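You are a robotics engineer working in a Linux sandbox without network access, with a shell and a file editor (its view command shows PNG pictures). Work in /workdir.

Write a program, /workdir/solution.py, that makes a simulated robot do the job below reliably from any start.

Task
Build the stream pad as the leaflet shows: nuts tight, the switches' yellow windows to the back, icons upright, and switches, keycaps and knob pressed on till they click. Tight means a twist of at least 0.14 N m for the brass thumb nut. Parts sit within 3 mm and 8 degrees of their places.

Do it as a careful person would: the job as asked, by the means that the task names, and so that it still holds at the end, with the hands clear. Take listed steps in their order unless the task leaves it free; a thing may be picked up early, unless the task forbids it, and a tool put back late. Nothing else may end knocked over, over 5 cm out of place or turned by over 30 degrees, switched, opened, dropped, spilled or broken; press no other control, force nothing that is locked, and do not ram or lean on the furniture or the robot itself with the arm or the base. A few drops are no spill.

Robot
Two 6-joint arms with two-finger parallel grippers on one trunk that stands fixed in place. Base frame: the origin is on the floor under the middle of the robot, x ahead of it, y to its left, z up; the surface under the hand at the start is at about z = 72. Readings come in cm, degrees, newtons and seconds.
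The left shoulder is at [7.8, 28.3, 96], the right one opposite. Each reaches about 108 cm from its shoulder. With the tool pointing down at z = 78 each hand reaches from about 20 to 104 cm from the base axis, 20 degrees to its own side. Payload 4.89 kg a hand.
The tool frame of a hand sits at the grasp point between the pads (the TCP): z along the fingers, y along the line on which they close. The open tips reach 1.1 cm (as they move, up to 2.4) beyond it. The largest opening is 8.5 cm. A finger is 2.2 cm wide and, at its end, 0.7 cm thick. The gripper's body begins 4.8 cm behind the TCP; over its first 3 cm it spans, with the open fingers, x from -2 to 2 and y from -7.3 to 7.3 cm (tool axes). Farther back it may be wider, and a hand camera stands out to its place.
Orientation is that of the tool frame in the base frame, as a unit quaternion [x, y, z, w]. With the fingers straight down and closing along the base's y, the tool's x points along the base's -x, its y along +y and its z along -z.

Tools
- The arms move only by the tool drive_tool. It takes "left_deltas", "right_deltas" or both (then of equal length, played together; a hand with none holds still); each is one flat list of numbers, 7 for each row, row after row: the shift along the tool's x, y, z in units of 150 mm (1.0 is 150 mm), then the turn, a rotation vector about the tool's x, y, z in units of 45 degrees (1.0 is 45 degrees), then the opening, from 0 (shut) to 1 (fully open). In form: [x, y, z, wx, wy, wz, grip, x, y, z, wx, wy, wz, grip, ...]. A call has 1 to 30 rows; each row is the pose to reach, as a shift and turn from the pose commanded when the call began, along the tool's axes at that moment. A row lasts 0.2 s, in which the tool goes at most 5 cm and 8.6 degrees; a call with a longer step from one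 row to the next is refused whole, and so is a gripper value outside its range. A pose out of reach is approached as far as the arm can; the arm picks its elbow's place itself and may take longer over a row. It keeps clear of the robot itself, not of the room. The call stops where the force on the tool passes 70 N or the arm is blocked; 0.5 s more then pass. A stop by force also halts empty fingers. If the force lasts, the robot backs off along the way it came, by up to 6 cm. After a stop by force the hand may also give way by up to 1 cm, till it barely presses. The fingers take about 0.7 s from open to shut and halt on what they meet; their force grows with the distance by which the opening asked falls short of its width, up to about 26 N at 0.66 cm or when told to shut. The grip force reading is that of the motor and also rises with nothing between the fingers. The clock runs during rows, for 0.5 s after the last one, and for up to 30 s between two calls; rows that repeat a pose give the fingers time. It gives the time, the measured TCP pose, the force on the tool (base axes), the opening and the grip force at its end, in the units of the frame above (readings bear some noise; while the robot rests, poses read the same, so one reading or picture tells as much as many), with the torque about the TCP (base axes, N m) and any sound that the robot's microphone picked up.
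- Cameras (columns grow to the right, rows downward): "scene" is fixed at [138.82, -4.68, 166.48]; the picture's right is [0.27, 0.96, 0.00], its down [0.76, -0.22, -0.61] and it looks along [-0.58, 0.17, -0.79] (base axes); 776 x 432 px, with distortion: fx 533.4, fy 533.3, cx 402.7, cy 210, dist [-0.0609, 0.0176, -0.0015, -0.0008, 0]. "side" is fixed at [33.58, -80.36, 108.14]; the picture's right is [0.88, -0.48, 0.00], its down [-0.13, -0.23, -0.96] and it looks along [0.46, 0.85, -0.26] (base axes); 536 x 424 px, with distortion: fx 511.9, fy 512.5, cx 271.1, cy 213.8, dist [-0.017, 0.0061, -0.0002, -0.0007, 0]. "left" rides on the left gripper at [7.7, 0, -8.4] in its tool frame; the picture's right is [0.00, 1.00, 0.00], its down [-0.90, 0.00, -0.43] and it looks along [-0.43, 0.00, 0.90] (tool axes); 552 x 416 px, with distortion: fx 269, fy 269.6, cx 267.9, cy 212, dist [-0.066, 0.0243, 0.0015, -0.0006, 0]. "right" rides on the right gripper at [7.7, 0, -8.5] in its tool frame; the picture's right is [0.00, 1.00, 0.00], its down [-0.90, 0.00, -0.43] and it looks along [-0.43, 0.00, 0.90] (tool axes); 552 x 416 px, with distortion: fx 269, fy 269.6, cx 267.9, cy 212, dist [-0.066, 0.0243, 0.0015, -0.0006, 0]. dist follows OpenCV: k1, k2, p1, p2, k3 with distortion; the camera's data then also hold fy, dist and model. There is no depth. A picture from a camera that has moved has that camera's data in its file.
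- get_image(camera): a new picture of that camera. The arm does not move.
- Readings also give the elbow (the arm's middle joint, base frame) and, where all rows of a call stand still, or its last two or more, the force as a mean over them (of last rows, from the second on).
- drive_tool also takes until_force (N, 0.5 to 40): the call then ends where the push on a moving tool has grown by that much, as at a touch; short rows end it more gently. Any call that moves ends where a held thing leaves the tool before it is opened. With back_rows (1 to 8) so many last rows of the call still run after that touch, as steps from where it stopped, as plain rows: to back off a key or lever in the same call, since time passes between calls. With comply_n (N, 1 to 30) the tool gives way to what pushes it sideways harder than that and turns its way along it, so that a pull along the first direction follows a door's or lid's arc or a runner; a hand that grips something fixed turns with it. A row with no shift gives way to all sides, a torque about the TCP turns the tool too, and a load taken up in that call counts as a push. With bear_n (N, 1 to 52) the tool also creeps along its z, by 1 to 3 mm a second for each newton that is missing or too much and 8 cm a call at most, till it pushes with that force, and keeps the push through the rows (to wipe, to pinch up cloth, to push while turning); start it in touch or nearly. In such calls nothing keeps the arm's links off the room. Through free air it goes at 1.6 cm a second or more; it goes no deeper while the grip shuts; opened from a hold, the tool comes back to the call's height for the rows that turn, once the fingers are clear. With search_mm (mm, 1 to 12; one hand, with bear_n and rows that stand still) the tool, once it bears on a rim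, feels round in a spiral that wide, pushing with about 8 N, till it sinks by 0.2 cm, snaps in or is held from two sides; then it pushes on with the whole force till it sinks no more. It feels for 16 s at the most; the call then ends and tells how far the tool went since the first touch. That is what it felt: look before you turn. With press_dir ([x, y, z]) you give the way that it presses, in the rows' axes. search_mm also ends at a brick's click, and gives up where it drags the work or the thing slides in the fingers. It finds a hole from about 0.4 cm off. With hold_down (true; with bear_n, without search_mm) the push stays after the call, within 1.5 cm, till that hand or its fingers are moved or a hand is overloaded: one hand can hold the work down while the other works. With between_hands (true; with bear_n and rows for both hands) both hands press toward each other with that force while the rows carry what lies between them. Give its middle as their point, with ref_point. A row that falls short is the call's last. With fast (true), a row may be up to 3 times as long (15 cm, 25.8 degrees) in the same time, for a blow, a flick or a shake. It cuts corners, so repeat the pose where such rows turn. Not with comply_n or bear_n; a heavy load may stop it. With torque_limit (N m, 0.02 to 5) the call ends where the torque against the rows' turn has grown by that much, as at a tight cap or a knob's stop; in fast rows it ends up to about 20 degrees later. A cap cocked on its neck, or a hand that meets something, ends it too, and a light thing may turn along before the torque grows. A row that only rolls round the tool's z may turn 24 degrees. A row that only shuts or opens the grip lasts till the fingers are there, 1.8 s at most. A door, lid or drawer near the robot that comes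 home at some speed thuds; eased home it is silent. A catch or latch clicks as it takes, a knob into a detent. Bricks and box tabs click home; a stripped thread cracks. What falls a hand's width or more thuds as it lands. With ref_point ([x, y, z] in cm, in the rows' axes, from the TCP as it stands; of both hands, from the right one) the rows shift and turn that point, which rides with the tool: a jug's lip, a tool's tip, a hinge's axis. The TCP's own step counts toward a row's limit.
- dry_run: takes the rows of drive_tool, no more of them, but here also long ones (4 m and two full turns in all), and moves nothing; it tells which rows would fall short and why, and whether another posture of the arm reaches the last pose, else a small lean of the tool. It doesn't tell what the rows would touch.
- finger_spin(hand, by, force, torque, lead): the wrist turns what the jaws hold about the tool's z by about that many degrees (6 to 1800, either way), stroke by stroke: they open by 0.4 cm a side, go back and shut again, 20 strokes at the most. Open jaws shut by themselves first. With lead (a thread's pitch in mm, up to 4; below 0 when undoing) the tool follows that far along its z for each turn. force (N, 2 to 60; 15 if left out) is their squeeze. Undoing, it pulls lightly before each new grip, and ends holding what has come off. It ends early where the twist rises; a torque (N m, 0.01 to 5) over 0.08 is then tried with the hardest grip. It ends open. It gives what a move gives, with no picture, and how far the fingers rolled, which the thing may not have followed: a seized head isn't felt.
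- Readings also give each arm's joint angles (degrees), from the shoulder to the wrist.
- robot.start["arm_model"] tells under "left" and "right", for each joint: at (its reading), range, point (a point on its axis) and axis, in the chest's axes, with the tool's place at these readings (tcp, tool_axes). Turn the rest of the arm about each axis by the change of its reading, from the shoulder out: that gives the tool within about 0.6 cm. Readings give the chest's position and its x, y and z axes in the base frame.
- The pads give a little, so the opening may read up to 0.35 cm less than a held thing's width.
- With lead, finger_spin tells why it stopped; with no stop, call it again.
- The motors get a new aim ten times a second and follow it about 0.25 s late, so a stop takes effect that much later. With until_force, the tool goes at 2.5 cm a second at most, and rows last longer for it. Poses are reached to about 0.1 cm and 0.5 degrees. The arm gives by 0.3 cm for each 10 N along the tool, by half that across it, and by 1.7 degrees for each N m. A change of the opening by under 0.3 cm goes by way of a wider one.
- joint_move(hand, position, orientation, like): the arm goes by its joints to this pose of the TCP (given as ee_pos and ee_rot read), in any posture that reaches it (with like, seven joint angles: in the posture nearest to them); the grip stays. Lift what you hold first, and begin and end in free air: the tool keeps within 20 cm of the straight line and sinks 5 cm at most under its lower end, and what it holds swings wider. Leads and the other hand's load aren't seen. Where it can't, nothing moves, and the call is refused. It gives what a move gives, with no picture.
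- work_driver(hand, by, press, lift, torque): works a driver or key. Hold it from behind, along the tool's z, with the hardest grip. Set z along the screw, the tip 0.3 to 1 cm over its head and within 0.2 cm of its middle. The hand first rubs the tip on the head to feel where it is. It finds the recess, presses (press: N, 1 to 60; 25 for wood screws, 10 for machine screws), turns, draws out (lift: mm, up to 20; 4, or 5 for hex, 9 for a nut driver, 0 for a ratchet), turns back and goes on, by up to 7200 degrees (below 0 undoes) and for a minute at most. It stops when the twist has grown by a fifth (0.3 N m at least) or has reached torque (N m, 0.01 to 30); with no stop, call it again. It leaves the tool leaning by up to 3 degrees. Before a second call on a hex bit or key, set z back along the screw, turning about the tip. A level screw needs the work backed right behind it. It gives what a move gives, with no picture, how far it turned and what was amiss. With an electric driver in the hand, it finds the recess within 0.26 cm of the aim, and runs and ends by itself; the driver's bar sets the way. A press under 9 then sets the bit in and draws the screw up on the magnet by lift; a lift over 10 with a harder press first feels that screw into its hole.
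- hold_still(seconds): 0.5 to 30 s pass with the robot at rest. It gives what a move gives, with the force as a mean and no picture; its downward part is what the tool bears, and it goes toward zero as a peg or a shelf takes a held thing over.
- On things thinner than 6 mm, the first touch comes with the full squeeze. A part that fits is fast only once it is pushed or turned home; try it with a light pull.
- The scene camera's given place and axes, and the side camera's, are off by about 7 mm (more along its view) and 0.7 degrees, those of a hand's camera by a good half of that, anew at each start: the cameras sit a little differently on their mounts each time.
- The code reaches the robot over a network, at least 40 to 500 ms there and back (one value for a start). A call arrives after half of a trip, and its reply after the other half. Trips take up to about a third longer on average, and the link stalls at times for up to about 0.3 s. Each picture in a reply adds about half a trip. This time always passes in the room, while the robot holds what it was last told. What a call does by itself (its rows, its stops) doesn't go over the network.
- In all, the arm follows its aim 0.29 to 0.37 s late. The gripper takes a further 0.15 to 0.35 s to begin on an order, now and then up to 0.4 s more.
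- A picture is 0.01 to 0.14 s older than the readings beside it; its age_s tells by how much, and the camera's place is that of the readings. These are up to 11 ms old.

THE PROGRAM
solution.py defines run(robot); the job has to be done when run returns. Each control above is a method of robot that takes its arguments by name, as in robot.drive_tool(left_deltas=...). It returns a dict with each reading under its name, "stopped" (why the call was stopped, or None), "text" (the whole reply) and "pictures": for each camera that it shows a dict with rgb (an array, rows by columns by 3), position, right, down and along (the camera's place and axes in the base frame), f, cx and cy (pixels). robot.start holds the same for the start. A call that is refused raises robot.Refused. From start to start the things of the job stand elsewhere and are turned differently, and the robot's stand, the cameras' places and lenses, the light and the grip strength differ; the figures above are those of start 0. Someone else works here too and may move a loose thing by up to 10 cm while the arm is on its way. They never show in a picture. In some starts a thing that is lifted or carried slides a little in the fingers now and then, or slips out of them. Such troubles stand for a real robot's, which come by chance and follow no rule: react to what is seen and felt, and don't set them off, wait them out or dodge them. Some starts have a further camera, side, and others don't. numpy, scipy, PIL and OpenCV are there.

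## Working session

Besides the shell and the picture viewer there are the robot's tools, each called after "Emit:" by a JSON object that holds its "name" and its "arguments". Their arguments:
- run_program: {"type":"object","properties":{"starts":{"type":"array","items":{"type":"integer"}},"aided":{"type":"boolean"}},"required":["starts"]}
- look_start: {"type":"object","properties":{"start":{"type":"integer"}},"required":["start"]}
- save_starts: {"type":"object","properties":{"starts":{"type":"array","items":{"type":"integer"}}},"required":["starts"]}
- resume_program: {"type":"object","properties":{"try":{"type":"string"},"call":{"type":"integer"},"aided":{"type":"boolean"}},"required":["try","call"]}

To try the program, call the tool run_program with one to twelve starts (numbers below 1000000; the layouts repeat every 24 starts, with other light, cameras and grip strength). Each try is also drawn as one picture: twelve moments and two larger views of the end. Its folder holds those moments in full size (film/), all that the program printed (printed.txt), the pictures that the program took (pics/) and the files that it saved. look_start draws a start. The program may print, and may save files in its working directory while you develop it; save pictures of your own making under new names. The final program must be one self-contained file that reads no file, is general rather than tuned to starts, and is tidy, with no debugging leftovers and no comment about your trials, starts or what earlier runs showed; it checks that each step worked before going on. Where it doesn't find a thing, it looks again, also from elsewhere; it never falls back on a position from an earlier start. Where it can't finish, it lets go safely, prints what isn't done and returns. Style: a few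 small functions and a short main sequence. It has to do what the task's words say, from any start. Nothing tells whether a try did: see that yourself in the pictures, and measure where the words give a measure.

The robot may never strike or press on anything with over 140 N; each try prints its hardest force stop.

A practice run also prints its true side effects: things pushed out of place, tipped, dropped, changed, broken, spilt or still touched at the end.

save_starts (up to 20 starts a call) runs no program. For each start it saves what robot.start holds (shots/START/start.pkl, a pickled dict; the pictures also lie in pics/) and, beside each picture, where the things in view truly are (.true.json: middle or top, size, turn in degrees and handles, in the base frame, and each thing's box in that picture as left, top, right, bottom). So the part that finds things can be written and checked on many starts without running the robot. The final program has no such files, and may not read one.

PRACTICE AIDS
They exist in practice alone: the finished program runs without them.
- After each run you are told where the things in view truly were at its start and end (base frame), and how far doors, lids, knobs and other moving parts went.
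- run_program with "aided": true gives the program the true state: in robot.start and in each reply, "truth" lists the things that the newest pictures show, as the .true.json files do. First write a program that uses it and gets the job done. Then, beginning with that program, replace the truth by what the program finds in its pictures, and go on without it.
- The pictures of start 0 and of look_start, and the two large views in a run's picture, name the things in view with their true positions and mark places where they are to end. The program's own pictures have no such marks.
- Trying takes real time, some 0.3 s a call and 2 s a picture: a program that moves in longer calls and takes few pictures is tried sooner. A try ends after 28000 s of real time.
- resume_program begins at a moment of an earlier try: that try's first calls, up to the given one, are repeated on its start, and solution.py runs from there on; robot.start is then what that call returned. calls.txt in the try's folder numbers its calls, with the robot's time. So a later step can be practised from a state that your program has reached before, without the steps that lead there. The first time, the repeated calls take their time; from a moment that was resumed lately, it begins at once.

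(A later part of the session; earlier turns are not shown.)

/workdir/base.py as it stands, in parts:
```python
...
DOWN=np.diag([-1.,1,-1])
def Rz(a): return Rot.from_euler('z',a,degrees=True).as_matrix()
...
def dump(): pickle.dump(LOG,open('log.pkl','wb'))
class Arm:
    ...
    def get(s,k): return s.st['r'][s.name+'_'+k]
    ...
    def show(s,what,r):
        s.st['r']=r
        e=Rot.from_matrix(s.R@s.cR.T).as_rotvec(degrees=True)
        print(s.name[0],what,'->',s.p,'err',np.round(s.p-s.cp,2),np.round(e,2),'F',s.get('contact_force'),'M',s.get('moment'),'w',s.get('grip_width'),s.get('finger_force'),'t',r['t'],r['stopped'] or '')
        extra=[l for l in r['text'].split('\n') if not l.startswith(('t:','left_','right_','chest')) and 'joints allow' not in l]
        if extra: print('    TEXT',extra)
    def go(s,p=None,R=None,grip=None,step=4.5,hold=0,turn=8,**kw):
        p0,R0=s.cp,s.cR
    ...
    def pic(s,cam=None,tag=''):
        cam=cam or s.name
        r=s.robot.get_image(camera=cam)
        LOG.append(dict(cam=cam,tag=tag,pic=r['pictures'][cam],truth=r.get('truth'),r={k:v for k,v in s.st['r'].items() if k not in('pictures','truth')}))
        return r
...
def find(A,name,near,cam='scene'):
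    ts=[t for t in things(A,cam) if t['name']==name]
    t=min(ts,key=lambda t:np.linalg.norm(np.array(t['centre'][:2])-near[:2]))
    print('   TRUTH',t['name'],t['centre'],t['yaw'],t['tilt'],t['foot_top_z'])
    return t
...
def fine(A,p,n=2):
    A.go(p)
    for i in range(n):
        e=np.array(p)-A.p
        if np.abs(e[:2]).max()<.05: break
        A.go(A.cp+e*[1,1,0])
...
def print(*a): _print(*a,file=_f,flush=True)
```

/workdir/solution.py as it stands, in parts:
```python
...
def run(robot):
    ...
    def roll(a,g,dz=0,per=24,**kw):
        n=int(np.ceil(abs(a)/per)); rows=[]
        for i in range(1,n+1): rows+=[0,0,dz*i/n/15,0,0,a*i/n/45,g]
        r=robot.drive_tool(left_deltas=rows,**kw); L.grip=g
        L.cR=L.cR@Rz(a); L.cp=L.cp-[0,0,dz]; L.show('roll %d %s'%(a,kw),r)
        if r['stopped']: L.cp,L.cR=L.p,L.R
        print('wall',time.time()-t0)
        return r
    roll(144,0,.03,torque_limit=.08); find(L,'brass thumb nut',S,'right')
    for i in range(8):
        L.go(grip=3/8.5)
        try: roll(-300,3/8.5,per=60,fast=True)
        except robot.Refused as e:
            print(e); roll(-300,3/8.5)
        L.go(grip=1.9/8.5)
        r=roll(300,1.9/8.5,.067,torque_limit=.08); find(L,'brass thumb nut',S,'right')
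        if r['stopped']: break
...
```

```bash
cd /workdir; d=$(ls -d runs/* | tail -1); echo $d; cat $d/log.txt | sed -E 's/err \[[^]]*\] \[[^]]*\] //; s/brass thumb//' | cut -c1-170 ; tail -1 $d/calls.txt
```

```text
runs/008_start0
l roll 144 {'torque_limit': 0.08} -> [76.28  8.52 78.55] F [3.8, 1.7, 1.0] M [0.08, -0.01, 0.02] w 2.18 26.2 t 93.0 
wall 12.120095252990723
   TRUTH  nut [76.2, 8.5, 76.3] 77.0 0 [75.6, 77.0]
l go [76.09  8.46 78.56]  -> [76.1   8.41 78.43] F [-1.1, 0.2, -0.8] M [0.0, 0.0, 0.01] w 3.02 0.1 t 94.6 
row 1 steps farther than a row can; nothing moved
l roll -300 {} -> [76.13  8.48 78.53] F [0.4, -0.4, 0.0] M [0.03, -0.01, -0.03] w 3.02 0.0 t 98.1 
wall 20.497033834457397
l go [76.09  8.46 78.56]  -> [76.14  8.5  78.53] F [0.8, 0.4, -0.1] M [-0.03, 0.0, -0.02] w 2.16 7.3 t 99.5 
l roll 300 {'torque_limit': 0.08} -> [76.11  8.42 78.42] F [-2.9, -1.0, 0.8] M [-0.04, 0.07, 0.02] w 2.01 4.7 t 102.9 
wall 36.94868445396423
   TRUTH  nut [76.1, 8.5, 76.2] 148.0 0 [75.5, 76.9]
l go [76.09  8.46 78.49]  -> [76.2   8.41 78.42] F [-0.1, -0.6, -0.3] M [0.03, -0.01, -0.01] w 2.99 0.1 t 104.5 
row 1 steps farther than a row can; nothing moved
l roll -300 {} -> [76.14  8.49 78.39] F [0.1, 0.5, 0.3] M [-0.02, 0.03, 0.01] w 2.99 0.1 t 108.1 
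wall 44.647475719451904
l go [76.09  8.46 78.49]  -> [76.14  8.48 78.4 ] F [-0.3, -1.3, 0.1] M [-0.02, 0.01, 0.03] w 2.14 6.9 t 109.6 
l roll 300 {'torque_limit': 0.08} -> [76.12  8.49 78.34] F [-0.1, 0.3, 0.2] M [0.02, 0.02, -0.01] w 2.14 7.5 t 113.0 
wall 63.03591561317444
   TRUTH  nut [76.1, 8.5, 76.2] -152.0 0 [75.5, 76.9]
l go [76.09  8.46 78.43]  -> [76.12  8.49 78.34] F [-0.4, -0.2, -0.7] M [-0.02, 0.0, 0.02] w 3.0 0.1 t 114.6 
row 1 steps farther than a row can; nothing moved
l roll -300 {} -> [76.11  8.41 78.36] F [-0.1, -0.8, 0.4] M [-0.01, 0.01, 0.01] w 3.0 0.0 t 118.1 
wall 69.87090492248535
l go [76.09  8.46 78.43]  -> [76.13  8.46 78.35] F [-0.5, -0.4, -0.2] M [0.05, -0.02, -0.01] w 2.16 7.3 t 119.5 
l roll 300 {'torque_limit': 0.08} -> [76.18  8.49 78.31] F [3.1, 0.1, -0.4] M [0.02, -0.09, 0.04] w 2.02 4.1 t 123.0 
wall 89.68823838233948
   TRUTH  nut [76.1, 8.5, 76.1] -76.0 0 [75.4, 76.8]
l go [76.09  8.46 78.36]  -> [76.12  8.51 78.29] F [-0.3, 0.2, 0.9] M [0.0, 0.0, 0.0] w 3.01 0.0 t 124.5 
row 1 steps farther than a row can; nothing moved
l roll -300 {} -> [76.09  8.44 78.28] F [-0.2, 0.0, 0.2] M [-0.03, -0.01, -0.01] w 3.01 0.1 t 128.1 
wall 98.76690411567688
l go [76.09  8.46 78.36]  -> [76.11  8.47 78.27] F [1.1, -0.2, 0.9] M [-0.02, -0.02, 0.0] w 2.18 7.3 t 129.4 
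l roll 300 {'torque_limit': 0.08} -> [76.08  8.44 78.21] F [0.0, 0.3, 0.0] M [0.03, -0.01, 0.04] w 2.18 7.6 t 132.8 
wall 121.45670127868652
   TRUTH  nut [76.1, 8.5, 76.0] -17.0 0 [75.3, 76.7]
l go [76.09  8.46 78.29]  -> [76.08  8.44 78.21] F [0.4, -0.4, -1.0] M [0.02, -0.05, 0.04] w 3.05 0.0 t 134.4 
row 1 steps farther than a row can; nothing moved
l roll -300 {} -> [76.11  8.44 78.21] F [0.4, 0.6, 0.9] M [0.01, -0.01, -0.03] w 3.05 0.1 t 137.9 
wall 130.1445140838623
l go [76.09  8.46 78.29]  -> [76.11  8.44 78.21] F [0.1, 0.0, -0.6] M [-0.02, 0.0, -0.01] w 2.17 7.5 t 139.5 
l roll 300 {'torque_limit': 0.08} -> [76.09  8.45 78.17] F [-0.5, -0.1, 0.8] M [0.06, 0.0, 0.03] w 2.03 4.6 t 142.9 
wall 148.7223711013794
   TRUTH  nut [76.1, 8.5, 76.0] 59.0 0 [75.3, 76.7]
l go [76.09  8.46 78.23]  -> [76.09  8.45 78.17] F [-0.4, -0.1, -1.0] M [0.0, 0.02, -0.01] w 2.99 0.1 t 144.5 
row 1 steps farther than a row can; nothing moved
l roll -300 {} -> [76.09  8.47 78.17] F [0.1, -1.0, 0.0] M [-0.02, -0.01, -0.02] w 2.99 0.0 t 148.0 
wall 157.89179587364197
l go [76.09  8.46 78.23]  -> [76.09  8.47 78.17] F [0.3, 0.6, -0.4] M [0.03, 0.01, -0.02] w 2.17 7.2 t 149.6 
l roll 300 {'torque_limit': 0.08} -> [76.1   8.46 78.08] F [0.5, -0.3, -1.0] M [0.06, 0.02, 0.04] w 2.17 7.3 t 152.9 
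wall 177.01550197601318
   TRUTH  nut [76.1, 8.5, 75.9] 119.0 0 [75.2, 76.6]
l go [76.09  8.46 78.16]  -> [76.1   8.47 78.09] F [0.5, -0.4, 0.2] M [-0.02, -0.03, -0.01] w 3.05 0.0 t 154.5 
row 1 steps farther than a row can; nothing moved
l roll -300 {} -> [76.1   8.38 78.1 ] F [-0.2, -0.1, -0.8] M [0.0, -0.01, -0.03] w 3.05 0.0 t 158.1 
wall 185.0704197883606
l go [76.09  8.46 78.16]  -> [76.12  8.45 78.09] F [1.0, 0.5, 0.1] M [0.02, -0.01, -0.03] w 2.16 7.0 t 159.4 
l roll 300 {'torque_limit': 0.08} -> [76.06  8.38 78.  ] F [0.3, -0.8, 0.3] M [0.0, 0.01, -0.01] w 2.16 9.0 t 162.9 stopped in row 13 (left hand): the torque grew by the 
    TEXT ['stopped in row 13 (left hand): the torque grew by the amount asked; the commanded pose is now the measured one']
wall 203.26121354103088
   TRUTH  nut [76.1, 8.5, 75.8] -144.0 0 [75.1, 76.5]
l spin -> [76.08  8.42 78.  ] F [0.6, 1.2, -0.6] M [0.0, 0.0, -0.02] w 3.3 0.1 t 184.5 the twist at the wrist rose to the torque asked for
    TEXT ['fingers rolled: 8.0', 'strokes: 2', 'stopped: the twist at the wrist rose to the torque asked for']
   TRUTH  nut [76.1, 8.5, 75.8] -168.0 0 [75.1, 76.5]
l go [76.08  8.42 84.  ]  -> [76.13  8.63 83.96] F [-0.2, -0.4, -0.3] M [0.02, 0.02, 0.02] w 3.3 0.0 t 185.9 
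l go [72. 20. 82.]  -> [71.97 20.06 82.09] F [-0.6, 0.8, -0.4] M [-0.04, 0.0, -0.01] w 3.3 0.0 t 189.3 
wall 243.72073316574097
   TRUTH hot swap switch [80.5, -24.8, 73.7] 144.0 0 [72.9, 74.5]
r go [ 80.5 -24.8  83. ]  -> [ 80.53 -24.77  83.01] F [0.3, -0.7, -0.2] M [0.01, 0.0, 0.01] w 3.47 0.1 t 191.9 
   TRUTH hot swap switch [80.5, -24.8, 73.7] 144.0 0 [72.9, 74.5]
r go [ 80.5 -24.8  78. ]  -> [ 80.51 -24.76  77.95] F [-0.2, 0.1, 0.1] M [-0.01, 0.01, 0.01] w 3.47 0.1 t 196.1 
r go [ 80.5  -24.8   76.04]  -> [ 80.52 -24.83  76.29] F [-1.4, -0.9, 4.2] M [-0.04, -0.07, -0.02] w 3.49 0.1 t 197.0 
r go [ 80.5  -24.8   76.04]  -> [ 80.55 -24.76  76.5 ] F [-1.4, 1.2, 8.0] M [0.03, 0.04, 0.04] w 0.38 21.9 t 198.4 
r go [ 80.5 -24.8  81. ]  -> [ 80.44 -24.85  81.06] F [0.8, 0.0, 0.5] M [0.0, 0.01, 0.0] w 0.04 20.8 t 199.8 
r go [75.   5.1 81. ]  -> [ 80.43 -24.8   81.06] F [-0.1, -0.2, -0.2] M [-0.01, 0.01, -0.01] w 0.04 21.1 t 200.7 stopped in row 2 (right hand): the held thing left the to
    TEXT ['stopped in row 2 (right hand): the held thing left the tool; the commanded pose is now the measured one']
r go [75.   5.1 78.8]  -> [74.8   4.84 79.02] F [0.0, 0.5, -0.5] M [-0.01, 0.0, -0.03] w 0.04 21.5 t 203.0 
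r go [75.2   5.36 78.8 ]  -> [75.13  5.16 78.97] F [0.0, -0.5, 0.1] M [0.02, -0.06, -0.01] w 0.04 21.1 t 204.0 
r go [75.07  5.3  78.8 ]  -> [75.04  5.21 78.97] F [1.0, 0.3, 0.5] M [0.04, -0.01, 0.0] w 0.04 21.1 t 205.0 
   TRUTH hot swap switch [94.4, 2.8, 73.7] 178.0 0 [72.9, 74.5]
r go [75.07  5.3  76.8 ] {'until_force': 3} -> [75.04  5.3  77.54] F [0.4, -0.2, 0.7] M [-0.03, 0.02, -0.03] w 0.04 16.3 t 208.0 stopped in row 9 (right hand): the force 
    TEXT ["stopped in row 9 (right hand): the force on the tool changed by as much as was asked; the commanded pose now lies on the row's line, as far along as the tool g
   TRUTH hot swap switch [94.4, 2.8, 73.7] 178.0 0 [72.9, 74.5]
r go [75.04  5.3  77.29]  -> [75.04  5.3  77.53] F [-0.6, -0.7, 3.9] M [0.01, 0.0, 0.0] w 0.04 16.4 t 210.0 
   TRUTH hot swap switch [94.4, 2.8, 73.7] 178.0 0 [72.9, 74.5]
r go [75.04  5.3  77.04]  -> [75.05  5.3  77.52] F [-5.1, -1.5, 10.2] M [-0.06, 0.12, -0.06] w 0.04 16.0 t 212.0 
   TRUTH hot swap switch [94.4, 2.8, 73.7] 178.0 0 [72.9, 74.5]
r go [75.04  5.3  76.79]  -> [75.05  5.3  77.52] F [-2.2, -0.2, 12.6] M [0.04, 0.04, -0.01] w 0.04 16.1 t 214.0 
   TRUTH hot swap switch [94.4, 2.8, 73.7] 178.0 0 [72.9, 74.5]
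r go [75.04  5.3  77.39]  -> [75.05  5.31 77.53] F [0.4, -0.2, 4.2] M [-0.01, 0.06, 0.01] w 0.04 15.8 t 215.4 
r go [75.04  5.3  77.39]  -> [75.05  5.3  77.57] F [0.1, -0.4, -0.3] M [-0.02, -0.03, 0.01] w 0.48 0.1 t 217.4 
r go [75.   5.1 82. ]  -> [75.05  4.97 82.13] F [0.5, 0.9, -0.2] M [-0.02, 0.02, -0.02] w 0.48 0.0 t 218.6 
   TRUTH hot swap switch [94.4, 2.8, 73.7] 178.0 0 [72.9, 74.5]
wall 323.5702338218689
   TRUTH green icon keycap [79.2, -17.9, 73.4] 143.0 0 [72.9, 73.8]
r go [ 79.2 -17.9  83. ]  -> [ 79.21 -17.91  83.08] F [0.6, 0.3, 0.0] M [-0.01, 0.0, 0.0] w 3.39 0.1 t 223.2 
   TRUTH green icon keycap [79.2, -17.9, 73.4] 143.0 0 [72.9, 73.8]
r go [ 79.2 -17.9  78. ]  -> [ 79.28 -17.91  77.96] F [-0.7, 0.8, -0.1] M [0.0, -0.02, 0.02] w 3.39 0.1 t 227.4 
r go [ 79.2  -17.9   75.79]  -> [ 79.23 -17.91  75.75] F [0.5, 0.3, 0.4] M [-0.02, 0.0, -0.03] w 3.39 0.1 t 228.4 
r go [ 79.2  -17.9   75.79]  -> [ 79.23 -17.92  75.75] F [0.9, -0.7, 0.2] M [0.01, 0.0, -0.01] w 1.58 26.0 t 230.0 
r go [ 79.2 -17.9  81. ]  -> [ 79.21 -17.8   80.79] F [-0.4, 1.4, 0.3] M [-0.02, 0.0, 0.03] w 1.58 25.6 t 231.4 
r go [75.   5.1 81. ]  -> [74.95  5.18 81.2 ] F [0.0, -0.1, -0.8] M [0.0, -0.03, 0.03] w 1.58 25.9 t 235.4 
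r go [75.    5.1  79.79]  -> [75.04  5.08 79.94] F [-0.3, 0.1, -0.8] M [0.04, 0.01, 0.0] w 1.58 26.1 t 236.3 
   TRUTH green icon keycap [75.1, 5.1, 77.6] -90.0 0 [77.1, 78.1]
r go [75.    5.1  77.79] {'until_force': 3} -> [75.02  5.11 78.01] F [0.5, 1.2, -0.3] M [-0.01, 0.01, -0.02] w 1.58 25.7 t 240.0 stopped in row 10 (right hand): the force
    TEXT ["stopped in row 10 (right hand): the force on the tool changed by as much as was asked; the commanded pose now lies on the row's line, as far along as the tool 
   TRUTH green icon keycap [75.1, 5.1, 75.6] -90.0 0 [75.1, 76.1]
r go [75.02  5.11 77.76]  -> [75.02  5.12 78.01] F [-0.2, -0.4, 4.8] M [-0.04, 0.05, -0.01] w 1.58 25.8 t 242.0 
   TRUTH green icon keycap [75.1, 5.1, 75.6] -90.0 0 [75.1, 76.1]
r go [75.02  5.11 77.51]  -> [75.03  5.13 78.01] F [-1.4, -0.8, 7.6] M [-0.1, 0.06, 0.01] w 1.58 25.5 t 244.0 
   TRUTH green icon keycap [75.1, 5.1, 75.6] -90.0 0 [75.1, 76.1]
r go [75.02  5.11 77.26]  -> [75.04  5.12 78.01] F [-1.4, 1.0, 12.3] M [-0.11, 0.16, -0.02] w 1.58 26.0 t 245.9 
   TRUTH green icon keycap [75.1, 5.1, 75.6] -90.0 0 [75.1, 76.1]
r go [75.02  5.11 77.86]  -> [75.03  5.06 78.01] F [0.1, 0.6, 1.8] M [0.02, 0.01, 0.0] w 1.58 26.0 t 247.4 
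r go [75.02  5.11 77.86]  -> [75.03  5.06 77.91] F [-0.7, -0.5, 0.6] M [-0.01, -0.01, 0.0] w 2.08 0.1 t 249.2 
r go [75.   5.1 82. ]  -> [74.9   5.01 82.01] F [-0.3, -0.7, 0.3] M [0.0, -0.02, 0.03] w 2.08 0.0 t 250.3 
   TRUTH green icon keycap [75.1, 5.0, 75.6] -90.0 0 [75.1, 76.1]
wall 380.87741780281067
181 250.7 s get_image
```

```bash
cd /workdir; grep -n "189.3" runs/008_start0/calls.txt; python3 - <<'E'
s=open('base.py').read()
s=s.replace("""        print(s.name[0],what,'->',s.p,'err',np.round(s.p-s.cp,2),np.round(e,2),'F',s.get('contact_force'),'M',s.get('moment'),'w',s.get('grip_width'),s.get('finger_force'),'t',r['t'],r['stopped'] or '')
        extra=[l for l in r['text'].split('\\n') if not l.startswith(('t:','left_','right_','chest')) and 'joints allow' not in l]
        if extra: print('    TEXT',extra)""","""        extra=[l[:150] for l in r['text'].split('\\n') if not l.startswith(('t:','left_','right_','chest')) and 'joints allow' not in l and 'changed by as much' not in l]
        if extra or r['stopped'] or np.linalg.norm(s.get('contact_force'))>2.5 or '{' in what or getattr(s,'lw',0)!=round(s.get('grip_width'),1):
            print(s.name[0],what,'->',s.p,'F',s.get('contact_force'),'w',s.get('grip_width'),'STOP' if r['stopped'] else '',*extra)
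        s.lw=round(s.get('grip_width'),1)""")
open('base.py','w').write(s)
E
cat base.py > solution.py; cat >> solution.py <<'E'
def run(robot):
    st={}; t0=time.time()
    st['r']=robot.hold_still(seconds=.5); L=Arm(robot,'left',st)
    R=Arm(robot,'right',st)
    def pick(A,name,near,ztip,yaw_off=0,g=.33):
        c=np.array(find(A,name,near)['centre']); A.go([*c[:2],80],DOWN,grip=g)
        t=find(A,name,c,A.name); c=np.array(t['centre']); yaw=(t['yaw']+90+yaw_off+180)%360-180
        A.go([*c[:2],78],Rz(yaw)@DOWN); fine(A,[*c[:2],t['foot_top_z'][0]+ztip+2.44]); A.go(grip=0); A.pic(tag=name+' grasp'); pg=A.p
        A.go([*c[:2],81])
    def put(name,xy,yaw,z,n=5):
        R.go([*xy,81],Rz(yaw)@DOWN); fine(R,[*xy,z+1]); R.pic(tag='over'); L.pic(tag='over'); find(R,name,xy,'right')
        R.go(R.cp-[0,0,2],until_force=3,step=.2); find(R,name,xy,'right'); 
        for i in range(n):
            r=R.go(R.cp-[0,0,.3],step=.15,hold=2); 
            if 'click' in r['text']: break
        find(R,name,xy,'right'); L.pic(tag='pressed')
        R.go(R.p); R.go(grip=(R.get('grip_width')+.45)/8.5); R.go([*xy,82]); find(R,name,xy,'right'); R.pic(tag='after')
        print('wall',time.time()-t0)
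    pick(R,'hot swap switch',[63.6,-28.3],.7); put('hot swap switch',[74.95,5.05],0,74.66+.7+2.44)
    pick(R,'hot swap switch',[88.7,-38.3],.7); put('hot swap switch',[77.35,5.05],0,74.66+.7+2.44)
    pick(R,'green icon keycap',[79.2,-17.9],.45,g=.36); put('green icon keycap',[74.95,5.05],0,75.9+.45+2.44)
    pick(R,'red icon keycap',[71.1,-34.2],.45,g=.36); put('red icon keycap',[77.35,5.05],0,75.9+.45+2.44)
    dump()
E
```

```text
125:125 189.3 s drive_tool
```

Emit:
{"name": "resume_program", "arguments": {"try": "runs/008_start0", "call": 125, "aided": true}}

```text
start 0: the program ran to its end; ended at 311 s after 123 calls; force stops 0; side effects: none; picture: runs/009_start0/film.png
truly, at the start (base frame, cm): pad circuit board middle [71.7, 29.5, 74.8], turned -90.0 degrees; plate foam middle [80.7, 29.5, 74.1], turned -90.0 degrees; switch plate middle [89.7, 29.5, 74.0], turned -90.0 degrees; brass thumb nut middle [96.5, 13.2, 73.6], turned 162.0 degrees; brass thumb nut middle [89.1, 18.5, 73.6], turned 162.0 degrees; hot swap switch middle [88.7, -38.3, 72.8], turned 12.0 degrees; hot swap switch middle [94.2, -30.5, 73.7], turned -167.0 degrees; hot swap switch middle [80.5, -24.8, 73.7], turned 144.0 degrees; hot swap switch middle [93.0, -10.4, 73.7], turned 143.0 degrees; hot swap switch middle [63.6, -28.3, 72.8], turned 163.0 degrees; hot swap switch middle [94.4, 2.8, 73.7], turned 178.0 degrees; hot swap switch middle [98.9, -19.0, 72.8], turned -23.0 degrees; red icon keycap middle [71.1, -34.2, 73.4], turned 67.0 degrees; orange icon keycap middle [102.2, 10.9, 72.5], turned 179.0 degrees; yellow icon keycap middle [66.8, 6.3, 73.4], turned 79.0 degrees; green icon keycap middle [79.2, -17.9, 73.4], turned 143.0 degrees
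truly, at the end (base frame, cm): pad circuit board middle [76.1, 1.4, 75.4], turned -90.0 degrees; plate foam middle [76.1, 1.4, 74.8], turned -90.0 degrees; switch plate middle [76.1, 1.4, 75.1], turned -90.0 degrees; brass thumb nut middle [96.5, 13.2, 73.6], turned 162.0 degrees; brass thumb nut middle [76.1, 8.5, 75.8], turned -165.0 degrees; hot swap switch middle [80.6, -7.9, 73.7], turned -54.0 degrees; hot swap switch middle [94.2, -30.5, 73.7], turned -167.0 degrees; hot swap switch middle [80.5, -24.8, 73.7], turned 144.0 degrees; hot swap switch middle [93.0, -10.4, 73.7], turned 143.0 degrees; hot swap switch middle [71.5, -3.6, 73.7], turned -99.0 degrees; hot swap switch middle [94.4, 2.8, 73.7], turned 178.0 degrees; hot swap switch middle [98.9, -19.0, 72.8], turned -23.0 degrees; red icon keycap middle [71.1, -34.2, 73.4], turned 67.0 degrees; orange icon keycap middle [102.2, 10.9, 72.5], turned 179.0 degrees; yellow icon keycap middle [66.8, 6.3, 73.4], turned 79.0 degrees; green icon keycap middle [79.6, -18.2, 73.4], turned 143.0 degrees
```

```bash
cd /workdir; d=$(ls -d runs/* | tail -1); echo $d; cat $d/log.txt | cut -c1-190 ; tail -1 $d/calls.txt
```

```text
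runs/009_start0
   TRUTH hot swap switch [63.6, -28.3, 72.8] 163.0 0 [72.0, 73.6]
r go [ 63.6 -28.3  80. ]  -> [ 63.69 -28.27  80.02] F [0.1, -1.1, 0.2] w 2.83 
   TRUTH hot swap switch [63.6, -28.3, 72.8] 163.0 0 [72.0, 73.6]
r go [ 63.6  -28.3   75.14]  -> [ 63.54 -28.41  75.25] F [-0.8, -0.7, 6.0] w 2.83 
r go [ 63.66 -28.19  75.14]  -> [ 63.58 -28.29  75.26] F [-0.8, -2.3, 2.5] w 2.83 
r go [ 63.66 -28.19  75.14]  -> [ 63.67 -28.22  75.33] F [-0.2, -0.2, 4.6] w 1.34 
r go [74.95  5.05 81.  ]  -> [71.75 -3.99 81.07] F [-0.4, -0.4, -0.3] w 1.34  right hand out of reach, approached as far as the arm can: row 11 (row 11: the arm would meet the other arm; sho
r go [74.95  5.05 78.8 ]  -> [71.76 -4.02 81.09] F [-0.8, 0.2, 0.4] w 1.34  right hand out of reach, approached as far as the arm can: row 1 (row 1: the arm would meet the other arm; short b
r go [74.95  5.05 81.09]  -> [71.76 -4.02 81.08] F [-0.3, -0.5, 0.0] w 1.34  right hand out of reach, approached as far as the arm can: row 1 (row 1: the arm would meet the other arm; short 
r go [74.95  5.05 81.08]  -> [71.76 -4.02 81.08] F [0.9, -0.2, 0.7] w 1.34  right hand out of reach, approached as far as the arm can: row 1 (row 1: the arm would meet the other arm; short b
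   TRUTH hot swap switch [71.9, -4.1, 78.5] -119.0 0 [77.7, 79.3]
r go [71.76 -4.02 79.08] {'until_force': 3} -> [71.84 -3.94 79.16] F [-0.6, 0.1, 0.1] w 1.3 
   TRUTH hot swap switch [72.0, -4.0, 76.6] -119.0 0 [75.8, 77.4]
   TRUTH hot swap switch [72.0, -4.1, 75.3] -119.0 0 [74.5, 76.1]
r go [71.83 -4.02 77.86]  -> [71.93 -4.06 77.95] F [0.3, -0.6, -0.4] w 1.71 
r go [74.95  5.05 82.  ]  -> [72.11 -3.4  78.26] F [0.0, 0.8, 0.7] w 1.71  right hand out of reach, approached as far as the arm can: row 1 (row 1: the arm would meet the other arm; short by
   TRUTH hot swap switch [71.5, -3.6, 73.7] -99.0 72 [72.8, 74.7]
wall 76.78838920593262
   TRUTH hot swap switch [88.7, -38.3, 72.8] 12.0 0 [72.0, 73.6]
r go [ 88.7 -38.3  80. ]  -> [ 88.81 -38.11  80.28] F [0.7, 0.1, -0.8] w 2.8 
   TRUTH hot swap switch [88.7, -38.3, 72.8] 12.0 0 [72.0, 73.6]
r go [ 88.56 -38.4   75.14]  -> [ 88.74 -38.24  75.16] F [-0.8, -0.2, 0.3] w 1.41 
r go [77.35  5.05 81.  ]  -> [80.69 -8.04 80.65] F [-4.5, -5.6, -0.6] w 1.41  right hand out of reach, approached as far as the arm can: row 10 (row 10: the arm would meet the other arm; sho
r go [77.35  5.05 78.8 ]  -> [80.67 -8.03 80.64] F [-5.7, -7.0, -2.2] w 1.41  right hand out of reach, approached as far as the arm can: row 1 (row 1: the arm would meet the other arm; short
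r go [77.35  5.05 80.64]  -> [80.67 -8.03 80.64] F [-6.2, -7.8, -0.4] w 1.41  right hand out of reach, approached as far as the arm can: row 1 (row 1: the arm would meet the other arm; short
r go [77.35  5.05 80.64]  -> [80.67 -8.03 80.64] F [-5.4, -6.8, -2.2] w 1.41  right hand out of reach, approached as far as the arm can: row 1 (row 1: the arm would meet the other arm; short
   TRUTH hot swap switch [71.5, -3.6, 73.7] -99.0 72 [72.8, 74.7]
r go [80.67 -8.03 78.64] {'until_force': 3} -> [80.65 -7.92 80.57] F [-1.4, -1.0, 1.2] w 1.41 STOP
   TRUTH hot swap switch [71.5, -3.6, 73.7] -99.0 72 [72.8, 74.7]
r go [80.65 -7.92 80.27]  -> [80.57 -7.85 80.35] F [-5.2, -2.0, 1.2] w 1.41 
r go [80.65 -7.92 79.97]  -> [80.59 -7.9  80.03] F [-2.8, -1.6, 2.9] w 1.41 
r go [80.65 -7.92 79.37]  -> [80.69 -7.91 79.36] F [-0.8, -2.3, 0.7] w 1.41 
   TRUTH hot swap switch [71.5, -3.6, 73.7] -99.0 72 [72.8, 74.7]
r go [80.68 -7.92 79.15]  -> [80.68 -7.89 79.14] F [-2.5, -1.9, -2.5] w 1.83 
r go [77.35  5.05 82.  ]  -> [80.52 -7.22 79.33] F [1.3, -8.8, -1.4] w 1.86  right hand out of reach, approached as far as the arm can: row 1 (row 1: the arm would meet the other arm; short 
   TRUTH hot swap switch [71.5, -3.6, 73.7] -99.0 72 [72.8, 74.7]
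wall 129.32797765731812
   TRUTH green icon keycap [79.2, -17.9, 73.4] 143.0 0 [72.9, 73.8]
r go [ 79.2 -17.9  80. ]  -> [ 79.2  -17.61  80.32] F [0.3, -0.2, 0.7] w 3.11 
   TRUTH green icon keycap [79.2, -17.9, 73.4] 143.0 0 [72.9, 73.8]
r go [ 79.13 -18.07  75.79]  -> [ 79.21 -17.91  76.22] F [-0.7, -0.8, 2.0] w 0.01 
r go [ 79.2 -17.9  81. ]  -> [ 79.19 -17.84  77.83] F [0.9, -0.6, 0.3] w 0.01 STOP stopped in row 2 (right hand): the held thing left the tool; the commanded pose is now the measured one
r go [74.95  5.05 81.  ]  -> [77.13 -6.18 79.58] F [9.6, -14.8, -2.3] w 0.01  right hand out of reach, approached as far as the arm can: row 9 (row 9: the arm would meet the other arm; short
r go [74.95  5.05 79.79]  -> [77.11 -6.17 79.59] F [9.4, -14.8, -1.7] w 0.01  right hand out of reach, approached as far as the arm can: row 1 (row 1: the arm would meet the other arm; short
r go [74.95  5.05 79.59]  -> [77.11 -6.17 79.59] F [9.9, -14.1, -2.3] w 0.01  right hand out of reach, approached as far as the arm can: row 1 (row 1: the arm would meet the other arm; short
r go [74.95  5.05 79.59]  -> [77.11 -6.17 79.59] F [8.8, -14.6, -1.8] w 0.01  right hand out of reach, approached as far as the arm can: row 1 (row 1: the arm would meet the other arm; short
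   TRUTH green icon keycap [79.6, -18.2, 73.4] 143.0 0 [72.9, 73.8]
r go [77.11 -6.17 77.59] {'until_force': 3} -> [77.13 -6.1  79.56] F [0.1, -0.8, 0.3] w 0.01 STOP
   TRUTH green icon keycap [79.6, -18.2, 73.4] 143.0 0 [72.9, 73.8]
r go [77.13 -6.1  78.36]  -> [77.12 -6.13 78.73] F [-6.5, -2.1, 8.3] w 0.01 
r go [77.13 -6.1  78.06]  -> [77.12 -6.13 78.73] F [-4.3, -3.1, 13.7] w 0.01 
   TRUTH green icon keycap [79.6, -18.2, 73.4] 143.0 0 [72.9, 73.8]
r go [77.12 -6.13 78.73]  -> [77.18 -6.16 78.8 ] F [-1.8, -1.0, -0.4] w 0.41 
r go [74.95  5.05 82.  ]  -> [76.93 -5.12 78.99] F [1.3, -16.9, -3.5] w 0.35  right hand out of reach, approached as far as the arm can: row 1 (row 1: the arm would meet the other arm; short
   TRUTH green icon keycap [79.6, -18.2, 73.4] 143.0 0 [72.9, 73.8]
wall 189.22857069969177
   TRUTH red icon keycap [71.1, -34.2, 73.4] 67.0 0 [72.9, 73.8]
r go [ 71.1 -34.2  80. ]  -> [ 71.68 -33.65  81.16] F [-0.1, -0.9, -0.2] w 3.03 
   TRUTH red icon keycap [71.1, -34.2, 73.4] 67.0 0 [72.9, 73.8]
r go [ 70.51 -34.63  75.79]  -> [ 71.1  -34.22  76.79] F [0.4, -0.1, -0.5] w 0.01 
r go [77.35  5.05 81.  ]  -> [75.48 -5.63 81.14] F [-6.9, -10.3, -0.8] w 0.01  right hand out of reach, approached as far as the arm can: row 15 (row 15: the arm would meet the other arm; sh
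r go [77.35  5.05 79.79]  -> [75.48 -5.65 81.16] F [-7.4, -10.2, 0.3] w 0.01  right hand out of reach, approached as far as the arm can: row 1 (row 1: the arm would meet the other arm; short
r go [77.35  5.05 81.16]  -> [75.48 -5.65 81.16] F [-7.3, -10.1, -0.1] w 0.01  right hand out of reach, approached as far as the arm can: row 1 (row 1: the arm would meet the other arm; shor
r go [77.35  5.05 81.16]  -> [75.48 -5.65 81.16] F [-6.4, -10.2, -0.1] w 0.01  right hand out of reach, approached as far as the arm can: row 1 (row 1: the arm would meet the other arm; shor
   TRUTH red icon keycap [71.1, -34.2, 73.4] 67.0 0 [72.9, 73.8]
r go [75.48 -5.65 79.16] {'until_force': 3} -> [75.49 -5.65 80.96] F [-1.8, -1.2, 0.9] w 0.01 STOP
   TRUTH red icon keycap [71.1, -34.2, 73.4] 67.0 0 [72.9, 73.8]
r go [75.49 -5.65 80.66]  -> [75.5  -5.64 80.79] F [-3.4, -2.1, 2.6] w 0.01 
r go [75.49 -5.65 80.36]  -> [75.53 -5.65 80.62] F [-2.6, -2.1, 3.3] w 0.01 
r go [75.49 -5.65 79.76]  -> [75.48 -5.7  79.92] F [-1.7, -2.0, 1.6] w 0.01 
   TRUTH red icon keycap [71.1, -34.2, 73.4] 67.0 0 [72.9, 73.8]
r go [75.42 -5.7  79.57]  -> [75.41 -5.73 79.63] F [-0.8, -1.3, -0.2] w 0.43 
r go [77.35  5.05 82.  ]  -> [75.65 -3.29 80.23] F [-4.3, 0.2, 1.3] w 0.43  right hand out of reach, approached as far as the arm can: row 1 (row 1: the arm would meet the other arm; short b
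   TRUTH red icon keycap [71.1, -34.2, 73.4] 67.0 0 [72.9, 73.8]
wall 230.53874397277832
248 311.3 s get_image
```

```bash
cd /workdir; sed -i "s/    R=Arm(robot,'right',st)$/    R=Arm(robot,'right',st); L.go([70,40,95],DOWN)/; s/; L.pic(tag='over')//; s/; L.pic(tag='pressed')//; s/pick(R,'hot swap switch',\[63.6,-28.3\],.7)/pick(R,'hot swap switch',[93,-10.4],.7)/; s/A.go(\[\*c\[:2\],80\],DOWN,grip=g)/A.go([*c[:2],79],DOWN,grip=g)/; s/A.go(\[\*c\[:2\],81\])/A.go([*c[:2],79.5])/" solution.py
```

```text
(no output)
```

Emit:
{"name": "resume_program", "arguments": {"try": "runs/008_start0", "call": 125, "aided": true}}

```text
start 0: the program ran to its end; ended at 309 s after 114 calls; force stops 0; side effects: none; picture: runs/010_start0/film.png
truly, at the start (base frame, cm): pad circuit board middle [71.7, 29.5, 74.8], turned -90.0 degrees; plate foam middle [80.7, 29.5, 74.1], turned -90.0 degrees; switch plate middle [89.7, 29.5, 74.0], turned -90.0 degrees; brass thumb nut middle [96.5, 13.2, 73.6], turned 162.0 degrees; brass thumb nut middle [89.1, 18.5, 73.6], turned 162.0 degrees; hot swap switch middle [88.7, -38.3, 72.8], turned 12.0 degrees; hot swap switch middle [94.2, -30.5, 73.7], turned -167.0 degrees; hot swap switch middle [80.5, -24.8, 73.7], turned 144.0 degrees; hot swap switch middle [93.0, -10.4, 73.7], turned 143.0 degrees; hot swap switch middle [63.6, -28.3, 72.8], turned 163.0 degrees; hot swap switch middle [94.4, 2.8, 73.7], turned 178.0 degrees; hot swap switch middle [98.9, -19.0, 72.8], turned -23.0 degrees; red icon keycap middle [71.1, -34.2, 73.4], turned 67.0 degrees; orange icon keycap middle [102.2, 10.9, 72.5], turned 179.0 degrees; yellow icon keycap middle [66.8, 6.3, 73.4], turned 79.0 degrees; green icon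 keycap middle [79.2, -17.9, 73.4], turned 143.0 degrees
truly, at the end (base frame, cm): pad circuit board middle [76.1, 1.4, 75.4], turned -90.0 degrees; plate foam middle [76.1, 1.4, 74.8], turned -90.0 degrees; switch plate middle [76.1, 1.4, 75.1], turned -90.0 degrees; brass thumb nut middle [96.5, 13.2, 73.6], turned 162.0 degrees; brass thumb nut middle [76.1, 8.4, 75.8], turned -165.0 degrees; hot swap switch middle [82.3, -13.7, 73.7], turned -45.0 degrees; hot swap switch middle [94.2, -30.5, 73.7], turned -167.0 degrees; hot swap switch middle [80.5, -24.8, 73.7], turned 144.0 degrees; hot swap switch middle [89.9, -7.8, 73.7], turned 168.0 degrees; hot swap switch middle [63.6, -28.3, 72.8], turned 163.0 degrees; hot swap switch middle [94.4, 2.8, 73.7], turned 178.0 degrees; hot swap switch middle [98.9, -19.0, 72.8], turned -23.0 degrees; red icon keycap middle [71.1, -34.2, 73.4], turned 67.0 degrees; orange icon keycap middle [102.2, 10.9, 72.5], turned 179.0 degrees; yellow icon keycap middle [66.8, 6.3, 73.4], turned 79.0 degrees; green icon keycap middle [79.6, -18.3, 73.4], turned 145.0 degrees
```

```bash
cd /workdir; d=$(ls -d runs/* | tail -1); echo $d; cat $d/log.txt | sed 's/hot swap //; s/icon keycap//' | cut -c1-150 ; tail -1 $d/calls.txt
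```

```text
runs/010_start0
l go [70. 40. 95.]  -> [78.92  4.68 83.5 ] F [-0.3, -0.5, 0.1] w 3.44  left hand out of reach, approached as far as the arm can: row 2 (row 2: joint 6
   TRUTH switch [93.0, -10.4, 73.7] 143.0 0 [72.9, 74.5]
r go [ 93.  -10.4  79. ]  -> [ 92.87 -10.45  79.01] F [-0.2, 1.0, -1.5] w 2.83 
   TRUTH switch [93.0, -10.4, 73.7] 143.0 0 [72.9, 74.5]
r go [ 93.   -10.4   76.04]  -> [ 92.98 -10.39  76.11] F [0.2, -0.6, 0.3] w 1.35 
r go [74.95  5.05 81.  ]  -> [89.68 -7.68 79.93] F [3.8, -0.9, -0.4] w 1.35  right hand out of reach, approached as far as the arm can: row 4 (row 4: 
r go [74.95  5.05 78.8 ]  -> [89.68 -7.69 79.94] F [6.8, -0.2, -0.9] w 1.35  right hand out of reach, approached as far as the arm can: row 1 (row 1: 
r go [74.95  5.05 79.94]  -> [89.65 -7.7  79.95] F [3.7, -1.1, 0.2] w 1.35  right hand out of reach, approached as far as the arm can: row 1 (row 1: t
r go [74.95  5.05 79.95]  -> [89.65 -7.69 79.95] F [3.1, -0.7, 0.3] w 1.35  right hand out of reach, approached as far as the arm can: row 1 (row 1: t
   TRUTH switch [89.7, -7.7, 77.5] 166.0 1 [76.7, 78.3]
r go [89.65 -7.69 77.95] {'until_force': 3} -> [89.67 -7.64 79.95] F [0.5, -0.6, 0.4] w 1.35 STOP
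   TRUTH switch [89.7, -7.6, 77.5] 166.0 1 [76.7, 78.3]
r go [89.67 -7.64 79.65]  -> [89.69 -7.58 79.73] F [4.9, 0.9, -0.4] w 1.35 
r go [89.67 -7.64 79.05]  -> [89.67 -7.61 79.14] F [3.5, -0.5, 0.1] w 1.35 
   TRUTH switch [89.7, -7.7, 76.2] 166.0 1 [75.4, 76.9]
r go [89.73 -7.62 78.59]  -> [89.73 -7.56 78.66] F [0.7, -0.4, -0.1] w 1.74 
r go [74.95  5.05 82.  ]  -> [89.46 -7.43 78.77] F [1.7, -1.4, -1.2] w 1.74  right hand out of reach, approached as far as the arm can: row 1 (row 1: 
   TRUTH switch [94.4, 2.8, 73.7] 178.0 0 [72.9, 74.5]
wall 53.16399383544922
   TRUTH switch [88.7, -38.3, 72.8] 12.0 0 [72.0, 73.6]
r go [ 88.7 -38.3  79. ]  -> [ 88.97 -38.06  79.01] F [0.6, -0.6, -0.4] w 2.78 
   TRUTH switch [88.7, -38.3, 72.8] 12.0 0 [72.0, 73.6]
r go [ 88.32 -38.46  75.14]  -> [ 88.7  -38.34  75.12] F [0.0, 0.4, -0.5] w 1.42 
r go [77.35  5.05 81.  ]  -> [80.59 -7.34 80.31] F [-0.4, -1.2, -0.6] w 0.0  right hand out of reach, approached as far as the arm can: row 10 (row 10
r go [77.35  5.05 78.8 ]  -> [80.59 -7.35 80.32] F [-0.5, -0.7, -0.5] w 0.0 STOP right hand out of reach, approached as far as the arm can: row 1 (row
r go [77.35  5.05 80.32]  -> [80.58 -7.2  80.24] F [0.4, -3.6, -0.8] w 0.0  right hand out of reach, approached as far as the arm can: row 1 (row 1: t
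r go [77.35  5.05 80.24]  -> [80.57 -7.19 80.24] F [1.0, -2.7, -1.0] w 0.0  right hand out of reach, approached as far as the arm can: row 1 (row 1: t
   TRUTH switch [94.4, 2.8, 73.7] 178.0 0 [72.9, 74.5]
r go [80.57 -7.19 78.24] {'until_force': 3} -> [80.39 -7.03 78.37] F [-1.1, 0.8, -0.8] w 0.0 
   TRUTH switch [94.4, 2.8, 73.7] 178.0 0 [72.9, 74.5]
   TRUTH switch [94.4, 2.8, 73.7] 178.0 0 [72.9, 74.5]
r go [80.41 -7.07 76.9 ]  -> [80.29 -6.96 76.99] F [2.0, -1.8, -0.8] w 0.0 
r go [80.41 -7.07 76.9 ]  -> [80.34 -6.98 77.11] F [-0.1, -1.9, -1.3] w 0.41 
r go [77.35  5.05 82.  ]  -> [80.24 -6.63 77.22] F [1.2, -7.8, -1.6] w 0.41  right hand out of reach, approached as far as the arm can: row 1 (row 1: 
   TRUTH switch [94.4, 2.8, 73.7] 178.0 0 [72.9, 74.5]
wall 109.68716359138489
   TRUTH green  [79.2, -17.9, 73.4] 143.0 0 [72.9, 73.8]
r go [ 79.2 -17.9  79. ]  -> [ 79.13 -17.59  79.36] F [-0.7, 0.7, 0.1] w 3.09 
   TRUTH green  [79.2, -17.9, 73.4] 143.0 0 [72.9, 73.8]
r go [ 79.16 -18.01  75.79]  -> [ 79.13 -17.8   76.21] F [-1.1, 0.0, 3.9] w 0.01 
r go [ 79.2 -17.9  79.5]  -> [ 79.05 -17.81  78.38] F [0.4, 0.2, -0.2] w 0.01 STOP stopped in row 1 (right hand): the held thing left the tool; the co
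r go [74.95  5.05 81.  ]  -> [76.9  -5.75 79.91] F [1.0, -4.6, 0.0] w 0.01  right hand out of reach, approached as far as the arm can: row 9 (row 9: t
r go [74.95  5.05 79.79]  -> [76.93 -5.72 79.9 ] F [1.1, -4.3, -0.1] w 0.01  right hand out of reach, approached as far as the arm can: row 1 (row 1: 
r go [74.95  5.05 79.9 ]  -> [76.93 -5.72 79.9 ] F [-0.6, -4.6, 0.1] w 0.01  right hand out of reach, approached as far as the arm can: row 1 (row 1: 
r go [74.95  5.05 79.9 ]  -> [76.93 -5.72 79.9 ] F [0.1, -4.7, 1.0] w 0.01  right hand out of reach, approached as far as the arm can: row 1 (row 1: t
   TRUTH green  [79.6, -18.3, 73.4] 145.0 0 [72.9, 73.8]
r go [76.93 -5.72 77.9 ] {'until_force': 3} -> [76.92 -5.64 79.77] F [-0.1, -1.2, 0.3] w 0.01 STOP
   TRUTH green  [79.6, -18.3, 73.4] 145.0 0 [72.9, 73.8]
r go [76.92 -5.64 79.47]  -> [76.93 -5.65 79.61] F [-1.5, -1.8, 3.7] w 0.01 
r go [76.92 -5.64 79.17]  -> [76.99 -5.54 79.46] F [-2.0, -2.7, 6.8] w 0.01 
r go [76.92 -5.64 78.87]  -> [76.98 -5.6  79.3 ] F [-1.6, -3.7, 6.6] w 0.01 
r go [76.92 -5.64 78.57]  -> [77.03 -5.6  79.05] F [-3.3, -4.4, 9.1] w 0.01 
r go [76.92 -5.64 78.27]  -> [77.06 -5.59 78.86] F [-2.9, -4.7, 10.6] w 0.01 
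   TRUTH green  [79.6, -18.3, 73.4] 145.0 0 [72.9, 73.8]
r go [77.06 -5.59 78.86]  -> [77.07 -5.62 79.13] F [-3.6, -4.0, 6.8] w 0.01 
r go [77.06 -5.59 78.86]  -> [77.07 -5.71 79.24] F [-0.1, -0.5, 0.9] w 0.4 
r go [74.95  5.05 82.  ]  -> [77.06 -5.61 79.3 ] F [-2.4, -6.5, 1.6] w 0.4  right hand out of reach, approached as far as the arm can: row 1 (row 1: t
   TRUTH green  [79.6, -18.3, 73.4] 145.0 0 [72.9, 73.8]
wall 156.0916006565094
   TRUTH red  [71.1, -34.2, 73.4] 67.0 0 [72.9, 73.8]
r go [ 71.1 -34.2  79. ]  -> [ 71.11 -33.83  79.85] F [-1.2, -0.3, 0.3] w 3.08 
   TRUTH red  [71.1, -34.2, 73.4] 67.0 0 [72.9, 73.8]
r go [ 71.15 -34.44  75.79]  -> [ 71.11 -34.2   76.49] F [0.1, 0.2, -0.8] w 0.01 
r go [77.35  5.05 81.  ]  -> [75.69 -6.07 80.64] F [-10.7, -15.3, -0.1] w 0.01  right hand out of reach, approached as far as the arm can: row 15 (row
r go [77.35  5.05 79.79]  -> [75.68 -6.07 80.65] F [-11.2, -14.5, -0.3] w 0.01  right hand out of reach, approached as far as the arm can: row 1 (row 
r go [77.35  5.05 80.65]  -> [75.68 -6.06 80.65] F [-9.9, -14.2, 0.3] w 0.01  right hand out of reach, approached as far as the arm can: row 1 (row 1:
r go [77.35  5.05 80.65]  -> [75.68 -6.06 80.65] F [-9.8, -14.3, -0.7] w 0.01  right hand out of reach, approached as far as the arm can: row 1 (row 1
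   TRUTH red  [71.1, -34.2, 73.4] 67.0 0 [72.9, 73.8]
r go [75.68 -6.06 78.65] {'until_force': 3} -> [75.68 -6.07 80.63] F [-8.8, -14.4, 1.3] w 0.01  right hand out of reach, approached as far as the arm 
   TRUTH red  [71.1, -34.2, 73.4] 67.0 0 [72.9, 73.8]
r go [75.68 -6.07 80.33]  -> [75.59 -6.12 80.42] F [-8.5, -13.3, 3.1] w 0.01 
r go [75.68 -6.07 80.03]  -> [75.67 -6.1  80.25] F [-8.9, -13.8, 5.4] w 0.01 
r go [75.68 -6.07 79.73]  -> [75.64 -6.11 80.13] F [-9.7, -13.6, 7.5] w 0.01 
r go [75.68 -6.07 79.43]  -> [75.64 -6.08 79.88] F [-10.5, -13.2, 9.6] w 0.01 
r go [75.68 -6.07 79.13]  -> [75.58 -6.13 79.59] F [-9.7, -12.8, 7.6] w 0.01 
   TRUTH red  [71.1, -34.2, 73.4] 67.0 0 [72.9, 73.8]
r go [75.58 -6.13 79.59]  -> [75.53 -6.13 79.88] F [-8.2, -13.8, 5.0] w 0.01 
r go [75.58 -6.13 79.59]  -> [75.46 -6.14 79.89] F [-7.9, -12.3, 4.4] w 0.41 
r go [77.35  5.05 82.  ]  -> [75.53 -5.97 79.86] F [-8.3, -15.8, 4.7] w 0.41  right hand out of reach, approached as far as the arm can: row 1 (row 1:
   TRUTH red  [71.1, -34.2, 73.4] 67.0 0 [72.9, 73.8]
wall 194.08014178276062
239 308.8 s get_image
```

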